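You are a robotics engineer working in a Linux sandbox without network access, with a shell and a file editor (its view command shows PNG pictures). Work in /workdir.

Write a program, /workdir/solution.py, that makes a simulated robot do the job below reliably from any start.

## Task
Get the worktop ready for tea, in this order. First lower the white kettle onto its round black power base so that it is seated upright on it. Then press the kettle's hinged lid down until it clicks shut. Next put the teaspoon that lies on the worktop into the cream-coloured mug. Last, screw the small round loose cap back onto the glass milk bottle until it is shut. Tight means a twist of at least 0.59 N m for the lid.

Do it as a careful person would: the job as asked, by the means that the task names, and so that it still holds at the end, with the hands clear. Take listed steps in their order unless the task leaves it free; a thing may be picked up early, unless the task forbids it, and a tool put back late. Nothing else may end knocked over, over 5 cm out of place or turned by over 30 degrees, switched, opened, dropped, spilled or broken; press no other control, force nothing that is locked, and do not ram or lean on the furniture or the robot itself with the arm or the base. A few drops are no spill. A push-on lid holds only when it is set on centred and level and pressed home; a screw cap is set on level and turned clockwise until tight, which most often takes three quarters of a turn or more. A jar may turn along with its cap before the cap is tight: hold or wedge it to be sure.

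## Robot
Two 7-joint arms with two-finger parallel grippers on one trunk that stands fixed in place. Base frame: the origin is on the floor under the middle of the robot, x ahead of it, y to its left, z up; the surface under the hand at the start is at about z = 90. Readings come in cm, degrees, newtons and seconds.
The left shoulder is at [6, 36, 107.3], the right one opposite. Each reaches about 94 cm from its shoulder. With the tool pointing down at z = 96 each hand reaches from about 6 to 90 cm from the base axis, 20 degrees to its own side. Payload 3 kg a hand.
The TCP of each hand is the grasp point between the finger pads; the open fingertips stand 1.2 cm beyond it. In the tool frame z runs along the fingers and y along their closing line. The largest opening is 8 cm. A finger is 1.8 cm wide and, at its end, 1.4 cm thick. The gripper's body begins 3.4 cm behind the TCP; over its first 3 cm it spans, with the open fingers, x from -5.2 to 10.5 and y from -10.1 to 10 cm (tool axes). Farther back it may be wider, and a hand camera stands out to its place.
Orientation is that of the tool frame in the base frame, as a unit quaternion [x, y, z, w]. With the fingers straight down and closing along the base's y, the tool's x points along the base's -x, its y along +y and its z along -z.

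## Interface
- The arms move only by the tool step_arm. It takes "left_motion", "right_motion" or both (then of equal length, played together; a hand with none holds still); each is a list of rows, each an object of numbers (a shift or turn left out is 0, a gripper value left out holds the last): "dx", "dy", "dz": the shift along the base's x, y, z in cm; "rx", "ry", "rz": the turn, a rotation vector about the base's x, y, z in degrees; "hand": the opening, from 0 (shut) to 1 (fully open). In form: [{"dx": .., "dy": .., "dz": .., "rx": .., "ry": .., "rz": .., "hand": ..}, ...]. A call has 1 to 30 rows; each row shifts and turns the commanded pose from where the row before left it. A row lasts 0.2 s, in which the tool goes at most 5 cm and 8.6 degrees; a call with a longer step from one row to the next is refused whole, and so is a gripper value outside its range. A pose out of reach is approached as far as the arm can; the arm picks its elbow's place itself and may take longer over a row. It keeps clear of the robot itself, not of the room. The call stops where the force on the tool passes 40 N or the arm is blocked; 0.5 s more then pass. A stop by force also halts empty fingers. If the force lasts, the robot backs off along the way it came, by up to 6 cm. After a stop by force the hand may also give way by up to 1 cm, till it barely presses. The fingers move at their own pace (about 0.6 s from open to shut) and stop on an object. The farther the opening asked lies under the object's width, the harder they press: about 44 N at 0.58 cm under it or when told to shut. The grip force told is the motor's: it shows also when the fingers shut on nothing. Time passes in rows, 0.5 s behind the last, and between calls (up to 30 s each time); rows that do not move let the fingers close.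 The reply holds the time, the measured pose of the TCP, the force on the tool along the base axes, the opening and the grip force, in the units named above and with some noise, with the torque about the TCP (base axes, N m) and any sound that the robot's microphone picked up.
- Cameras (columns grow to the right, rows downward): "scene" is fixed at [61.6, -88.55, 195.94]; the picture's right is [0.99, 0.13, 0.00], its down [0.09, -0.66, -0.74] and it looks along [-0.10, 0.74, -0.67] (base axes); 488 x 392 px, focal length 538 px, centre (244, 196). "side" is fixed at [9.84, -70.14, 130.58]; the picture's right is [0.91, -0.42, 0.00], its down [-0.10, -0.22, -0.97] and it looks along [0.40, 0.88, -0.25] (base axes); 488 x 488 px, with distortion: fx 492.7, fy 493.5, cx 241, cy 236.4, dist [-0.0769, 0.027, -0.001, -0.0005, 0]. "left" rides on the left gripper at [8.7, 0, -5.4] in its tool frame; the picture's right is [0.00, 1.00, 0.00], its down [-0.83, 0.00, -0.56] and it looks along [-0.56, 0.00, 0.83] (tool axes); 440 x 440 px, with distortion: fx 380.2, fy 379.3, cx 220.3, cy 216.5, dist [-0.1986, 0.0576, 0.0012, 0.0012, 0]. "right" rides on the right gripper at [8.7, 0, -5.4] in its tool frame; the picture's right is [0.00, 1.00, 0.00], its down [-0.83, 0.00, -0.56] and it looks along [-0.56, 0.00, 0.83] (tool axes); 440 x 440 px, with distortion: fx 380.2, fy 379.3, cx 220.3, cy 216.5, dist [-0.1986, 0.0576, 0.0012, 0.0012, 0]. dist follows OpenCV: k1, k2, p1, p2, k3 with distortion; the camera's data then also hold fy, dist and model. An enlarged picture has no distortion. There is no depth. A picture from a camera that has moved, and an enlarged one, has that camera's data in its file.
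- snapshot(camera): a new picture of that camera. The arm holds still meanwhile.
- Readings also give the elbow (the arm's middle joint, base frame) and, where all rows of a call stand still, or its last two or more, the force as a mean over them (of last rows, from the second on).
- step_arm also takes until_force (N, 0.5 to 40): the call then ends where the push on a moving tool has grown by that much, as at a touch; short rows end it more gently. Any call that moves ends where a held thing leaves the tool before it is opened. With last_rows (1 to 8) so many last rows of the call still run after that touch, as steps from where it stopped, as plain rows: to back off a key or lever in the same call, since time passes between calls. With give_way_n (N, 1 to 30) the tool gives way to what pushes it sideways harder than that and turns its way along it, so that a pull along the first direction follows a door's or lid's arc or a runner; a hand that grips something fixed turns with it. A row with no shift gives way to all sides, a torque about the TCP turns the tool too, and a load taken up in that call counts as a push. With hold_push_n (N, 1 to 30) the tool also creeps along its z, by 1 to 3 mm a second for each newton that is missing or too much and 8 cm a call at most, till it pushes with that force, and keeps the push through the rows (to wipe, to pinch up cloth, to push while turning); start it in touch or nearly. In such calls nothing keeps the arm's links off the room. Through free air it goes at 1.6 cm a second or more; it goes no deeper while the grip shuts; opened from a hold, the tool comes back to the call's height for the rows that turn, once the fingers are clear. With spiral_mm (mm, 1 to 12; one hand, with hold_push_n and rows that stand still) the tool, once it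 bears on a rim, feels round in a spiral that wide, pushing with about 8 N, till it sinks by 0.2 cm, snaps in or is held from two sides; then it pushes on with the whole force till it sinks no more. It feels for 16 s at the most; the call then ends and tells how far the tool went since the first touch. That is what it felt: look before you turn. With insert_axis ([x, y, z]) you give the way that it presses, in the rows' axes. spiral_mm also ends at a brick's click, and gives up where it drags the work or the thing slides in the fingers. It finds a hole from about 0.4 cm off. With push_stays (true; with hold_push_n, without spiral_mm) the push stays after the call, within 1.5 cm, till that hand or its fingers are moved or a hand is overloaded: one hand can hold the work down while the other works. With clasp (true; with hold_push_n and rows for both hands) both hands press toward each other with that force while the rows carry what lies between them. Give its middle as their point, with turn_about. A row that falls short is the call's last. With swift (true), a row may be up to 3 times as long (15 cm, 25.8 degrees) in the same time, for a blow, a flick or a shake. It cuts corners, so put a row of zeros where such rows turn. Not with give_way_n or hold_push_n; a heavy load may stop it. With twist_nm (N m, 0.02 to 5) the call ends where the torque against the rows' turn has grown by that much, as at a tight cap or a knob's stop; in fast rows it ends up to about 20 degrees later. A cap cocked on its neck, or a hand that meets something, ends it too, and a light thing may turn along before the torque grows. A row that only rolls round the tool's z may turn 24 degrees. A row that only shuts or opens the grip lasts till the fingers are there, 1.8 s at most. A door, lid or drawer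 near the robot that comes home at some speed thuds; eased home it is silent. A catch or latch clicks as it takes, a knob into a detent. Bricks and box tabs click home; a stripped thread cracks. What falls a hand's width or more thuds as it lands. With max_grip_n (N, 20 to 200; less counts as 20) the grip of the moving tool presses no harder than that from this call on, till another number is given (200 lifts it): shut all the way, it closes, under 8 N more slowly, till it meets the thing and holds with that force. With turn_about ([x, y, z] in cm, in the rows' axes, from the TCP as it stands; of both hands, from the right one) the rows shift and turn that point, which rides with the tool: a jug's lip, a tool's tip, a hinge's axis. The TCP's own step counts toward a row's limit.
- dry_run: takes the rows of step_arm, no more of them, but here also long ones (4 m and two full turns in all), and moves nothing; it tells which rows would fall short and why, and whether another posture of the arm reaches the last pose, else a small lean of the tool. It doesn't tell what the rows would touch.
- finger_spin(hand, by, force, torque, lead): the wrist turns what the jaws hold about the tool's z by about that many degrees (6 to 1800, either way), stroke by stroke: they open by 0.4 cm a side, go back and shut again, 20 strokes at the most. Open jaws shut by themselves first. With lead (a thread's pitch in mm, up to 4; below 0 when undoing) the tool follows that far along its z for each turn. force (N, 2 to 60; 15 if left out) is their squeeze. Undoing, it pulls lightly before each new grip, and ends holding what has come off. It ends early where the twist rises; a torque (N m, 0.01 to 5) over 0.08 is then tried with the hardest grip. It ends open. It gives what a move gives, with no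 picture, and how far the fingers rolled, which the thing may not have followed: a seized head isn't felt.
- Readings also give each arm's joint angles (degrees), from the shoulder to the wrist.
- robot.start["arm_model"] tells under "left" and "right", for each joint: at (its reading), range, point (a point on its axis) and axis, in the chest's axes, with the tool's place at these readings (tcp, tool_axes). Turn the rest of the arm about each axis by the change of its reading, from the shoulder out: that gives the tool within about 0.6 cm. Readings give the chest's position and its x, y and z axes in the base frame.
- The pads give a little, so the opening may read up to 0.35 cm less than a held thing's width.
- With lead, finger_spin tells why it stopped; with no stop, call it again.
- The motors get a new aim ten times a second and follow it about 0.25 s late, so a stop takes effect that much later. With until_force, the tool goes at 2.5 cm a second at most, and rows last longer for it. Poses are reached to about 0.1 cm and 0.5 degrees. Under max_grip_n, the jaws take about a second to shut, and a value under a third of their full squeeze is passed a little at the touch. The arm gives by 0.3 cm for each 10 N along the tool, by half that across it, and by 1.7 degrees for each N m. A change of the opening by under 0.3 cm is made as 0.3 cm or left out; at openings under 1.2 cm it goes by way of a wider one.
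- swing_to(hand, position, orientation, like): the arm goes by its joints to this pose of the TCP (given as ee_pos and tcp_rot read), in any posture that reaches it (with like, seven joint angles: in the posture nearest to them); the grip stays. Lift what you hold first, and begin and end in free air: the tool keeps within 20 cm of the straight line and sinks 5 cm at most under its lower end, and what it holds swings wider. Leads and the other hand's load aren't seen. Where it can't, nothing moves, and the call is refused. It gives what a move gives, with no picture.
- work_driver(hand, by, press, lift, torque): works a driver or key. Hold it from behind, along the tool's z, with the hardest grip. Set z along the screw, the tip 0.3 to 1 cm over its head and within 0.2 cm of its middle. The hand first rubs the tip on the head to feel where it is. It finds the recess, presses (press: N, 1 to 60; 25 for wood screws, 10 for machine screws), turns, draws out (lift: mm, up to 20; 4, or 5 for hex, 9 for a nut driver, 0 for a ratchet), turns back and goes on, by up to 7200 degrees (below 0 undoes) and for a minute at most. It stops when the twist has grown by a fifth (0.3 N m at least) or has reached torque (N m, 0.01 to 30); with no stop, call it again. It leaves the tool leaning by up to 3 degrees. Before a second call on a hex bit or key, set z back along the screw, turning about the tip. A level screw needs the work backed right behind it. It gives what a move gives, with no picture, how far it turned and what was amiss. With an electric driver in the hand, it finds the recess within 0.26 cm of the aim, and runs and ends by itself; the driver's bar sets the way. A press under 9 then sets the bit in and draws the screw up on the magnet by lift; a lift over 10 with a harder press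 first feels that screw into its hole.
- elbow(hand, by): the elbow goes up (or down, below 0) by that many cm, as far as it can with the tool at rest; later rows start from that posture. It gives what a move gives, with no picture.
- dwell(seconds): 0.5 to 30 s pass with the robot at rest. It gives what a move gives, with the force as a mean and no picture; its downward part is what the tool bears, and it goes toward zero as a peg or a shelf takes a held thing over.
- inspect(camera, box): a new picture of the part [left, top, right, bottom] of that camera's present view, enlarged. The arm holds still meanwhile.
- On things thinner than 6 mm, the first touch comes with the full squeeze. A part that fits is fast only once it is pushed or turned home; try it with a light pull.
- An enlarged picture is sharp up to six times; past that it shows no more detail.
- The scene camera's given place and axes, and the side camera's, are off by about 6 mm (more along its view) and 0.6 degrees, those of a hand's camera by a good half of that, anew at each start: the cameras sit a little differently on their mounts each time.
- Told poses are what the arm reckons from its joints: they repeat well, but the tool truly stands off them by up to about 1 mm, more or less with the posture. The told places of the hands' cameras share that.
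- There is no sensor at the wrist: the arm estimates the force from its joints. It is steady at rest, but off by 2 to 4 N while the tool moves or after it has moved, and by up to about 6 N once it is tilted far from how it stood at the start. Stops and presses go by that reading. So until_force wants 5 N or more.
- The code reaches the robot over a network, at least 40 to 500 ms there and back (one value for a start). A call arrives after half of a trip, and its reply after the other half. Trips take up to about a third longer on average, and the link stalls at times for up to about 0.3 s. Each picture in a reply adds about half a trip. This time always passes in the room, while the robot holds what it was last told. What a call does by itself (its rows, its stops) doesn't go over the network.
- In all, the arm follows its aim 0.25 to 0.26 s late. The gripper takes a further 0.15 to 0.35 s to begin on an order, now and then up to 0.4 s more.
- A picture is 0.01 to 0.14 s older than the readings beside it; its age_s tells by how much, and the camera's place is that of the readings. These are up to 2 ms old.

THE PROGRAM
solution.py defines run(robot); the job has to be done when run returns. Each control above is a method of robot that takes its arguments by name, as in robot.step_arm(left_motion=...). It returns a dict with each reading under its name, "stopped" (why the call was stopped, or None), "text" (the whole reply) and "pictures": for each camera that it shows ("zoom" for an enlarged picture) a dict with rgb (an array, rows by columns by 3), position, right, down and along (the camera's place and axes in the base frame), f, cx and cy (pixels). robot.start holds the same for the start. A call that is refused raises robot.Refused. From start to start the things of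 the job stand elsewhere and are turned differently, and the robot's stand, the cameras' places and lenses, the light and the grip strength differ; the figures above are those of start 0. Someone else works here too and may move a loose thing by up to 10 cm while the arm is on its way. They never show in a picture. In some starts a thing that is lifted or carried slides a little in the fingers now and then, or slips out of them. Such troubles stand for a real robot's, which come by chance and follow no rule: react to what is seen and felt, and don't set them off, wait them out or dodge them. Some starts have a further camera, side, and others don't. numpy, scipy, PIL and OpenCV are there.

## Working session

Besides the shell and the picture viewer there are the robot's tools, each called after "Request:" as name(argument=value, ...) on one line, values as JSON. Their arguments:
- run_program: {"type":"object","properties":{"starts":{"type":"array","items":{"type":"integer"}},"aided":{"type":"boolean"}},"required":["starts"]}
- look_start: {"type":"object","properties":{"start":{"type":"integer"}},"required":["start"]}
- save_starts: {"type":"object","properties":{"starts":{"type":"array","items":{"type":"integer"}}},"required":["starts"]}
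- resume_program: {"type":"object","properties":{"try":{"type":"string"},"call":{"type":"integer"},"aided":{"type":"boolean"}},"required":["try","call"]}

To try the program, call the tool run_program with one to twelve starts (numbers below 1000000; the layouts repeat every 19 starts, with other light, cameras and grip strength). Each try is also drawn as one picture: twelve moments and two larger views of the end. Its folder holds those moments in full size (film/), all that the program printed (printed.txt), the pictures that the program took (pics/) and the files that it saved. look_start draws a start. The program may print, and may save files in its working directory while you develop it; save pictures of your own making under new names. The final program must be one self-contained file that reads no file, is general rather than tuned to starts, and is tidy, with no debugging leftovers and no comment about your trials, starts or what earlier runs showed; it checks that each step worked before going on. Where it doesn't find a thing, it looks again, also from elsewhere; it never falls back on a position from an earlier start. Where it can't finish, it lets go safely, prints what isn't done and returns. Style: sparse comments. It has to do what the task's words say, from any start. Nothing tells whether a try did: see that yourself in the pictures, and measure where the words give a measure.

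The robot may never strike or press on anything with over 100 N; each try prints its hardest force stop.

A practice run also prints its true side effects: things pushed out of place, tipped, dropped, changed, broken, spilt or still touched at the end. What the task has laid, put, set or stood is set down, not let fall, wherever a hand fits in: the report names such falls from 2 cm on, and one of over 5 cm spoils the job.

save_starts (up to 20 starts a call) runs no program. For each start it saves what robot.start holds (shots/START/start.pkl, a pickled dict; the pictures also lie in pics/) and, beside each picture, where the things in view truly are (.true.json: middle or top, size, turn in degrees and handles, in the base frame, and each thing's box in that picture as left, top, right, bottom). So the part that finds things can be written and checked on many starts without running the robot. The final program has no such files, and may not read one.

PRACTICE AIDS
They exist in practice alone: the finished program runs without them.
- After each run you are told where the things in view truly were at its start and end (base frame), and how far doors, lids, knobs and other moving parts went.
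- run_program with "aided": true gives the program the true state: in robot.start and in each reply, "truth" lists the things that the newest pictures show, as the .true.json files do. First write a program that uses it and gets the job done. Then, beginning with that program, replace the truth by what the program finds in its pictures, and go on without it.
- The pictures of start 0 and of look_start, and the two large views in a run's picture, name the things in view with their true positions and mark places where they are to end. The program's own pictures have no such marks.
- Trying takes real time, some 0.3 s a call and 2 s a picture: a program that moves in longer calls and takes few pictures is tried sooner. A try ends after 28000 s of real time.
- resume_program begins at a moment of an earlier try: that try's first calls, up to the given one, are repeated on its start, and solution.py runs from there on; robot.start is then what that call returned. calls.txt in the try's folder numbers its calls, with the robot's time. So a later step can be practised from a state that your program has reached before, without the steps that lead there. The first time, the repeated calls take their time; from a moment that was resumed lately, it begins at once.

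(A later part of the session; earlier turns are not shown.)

View /workdir/viz/mugs069.png

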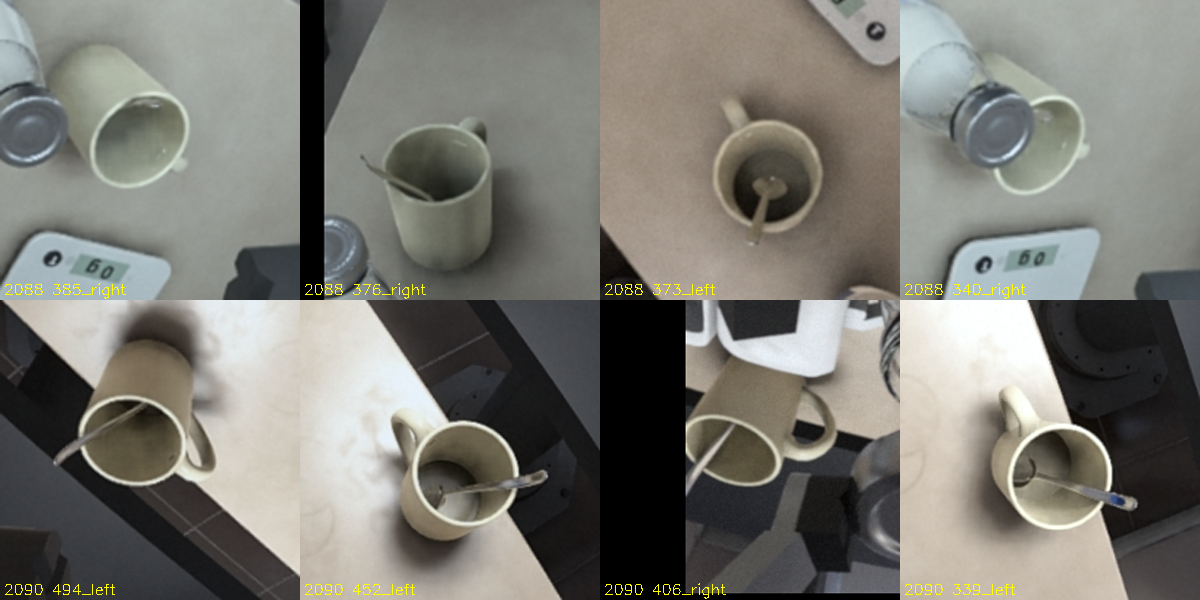

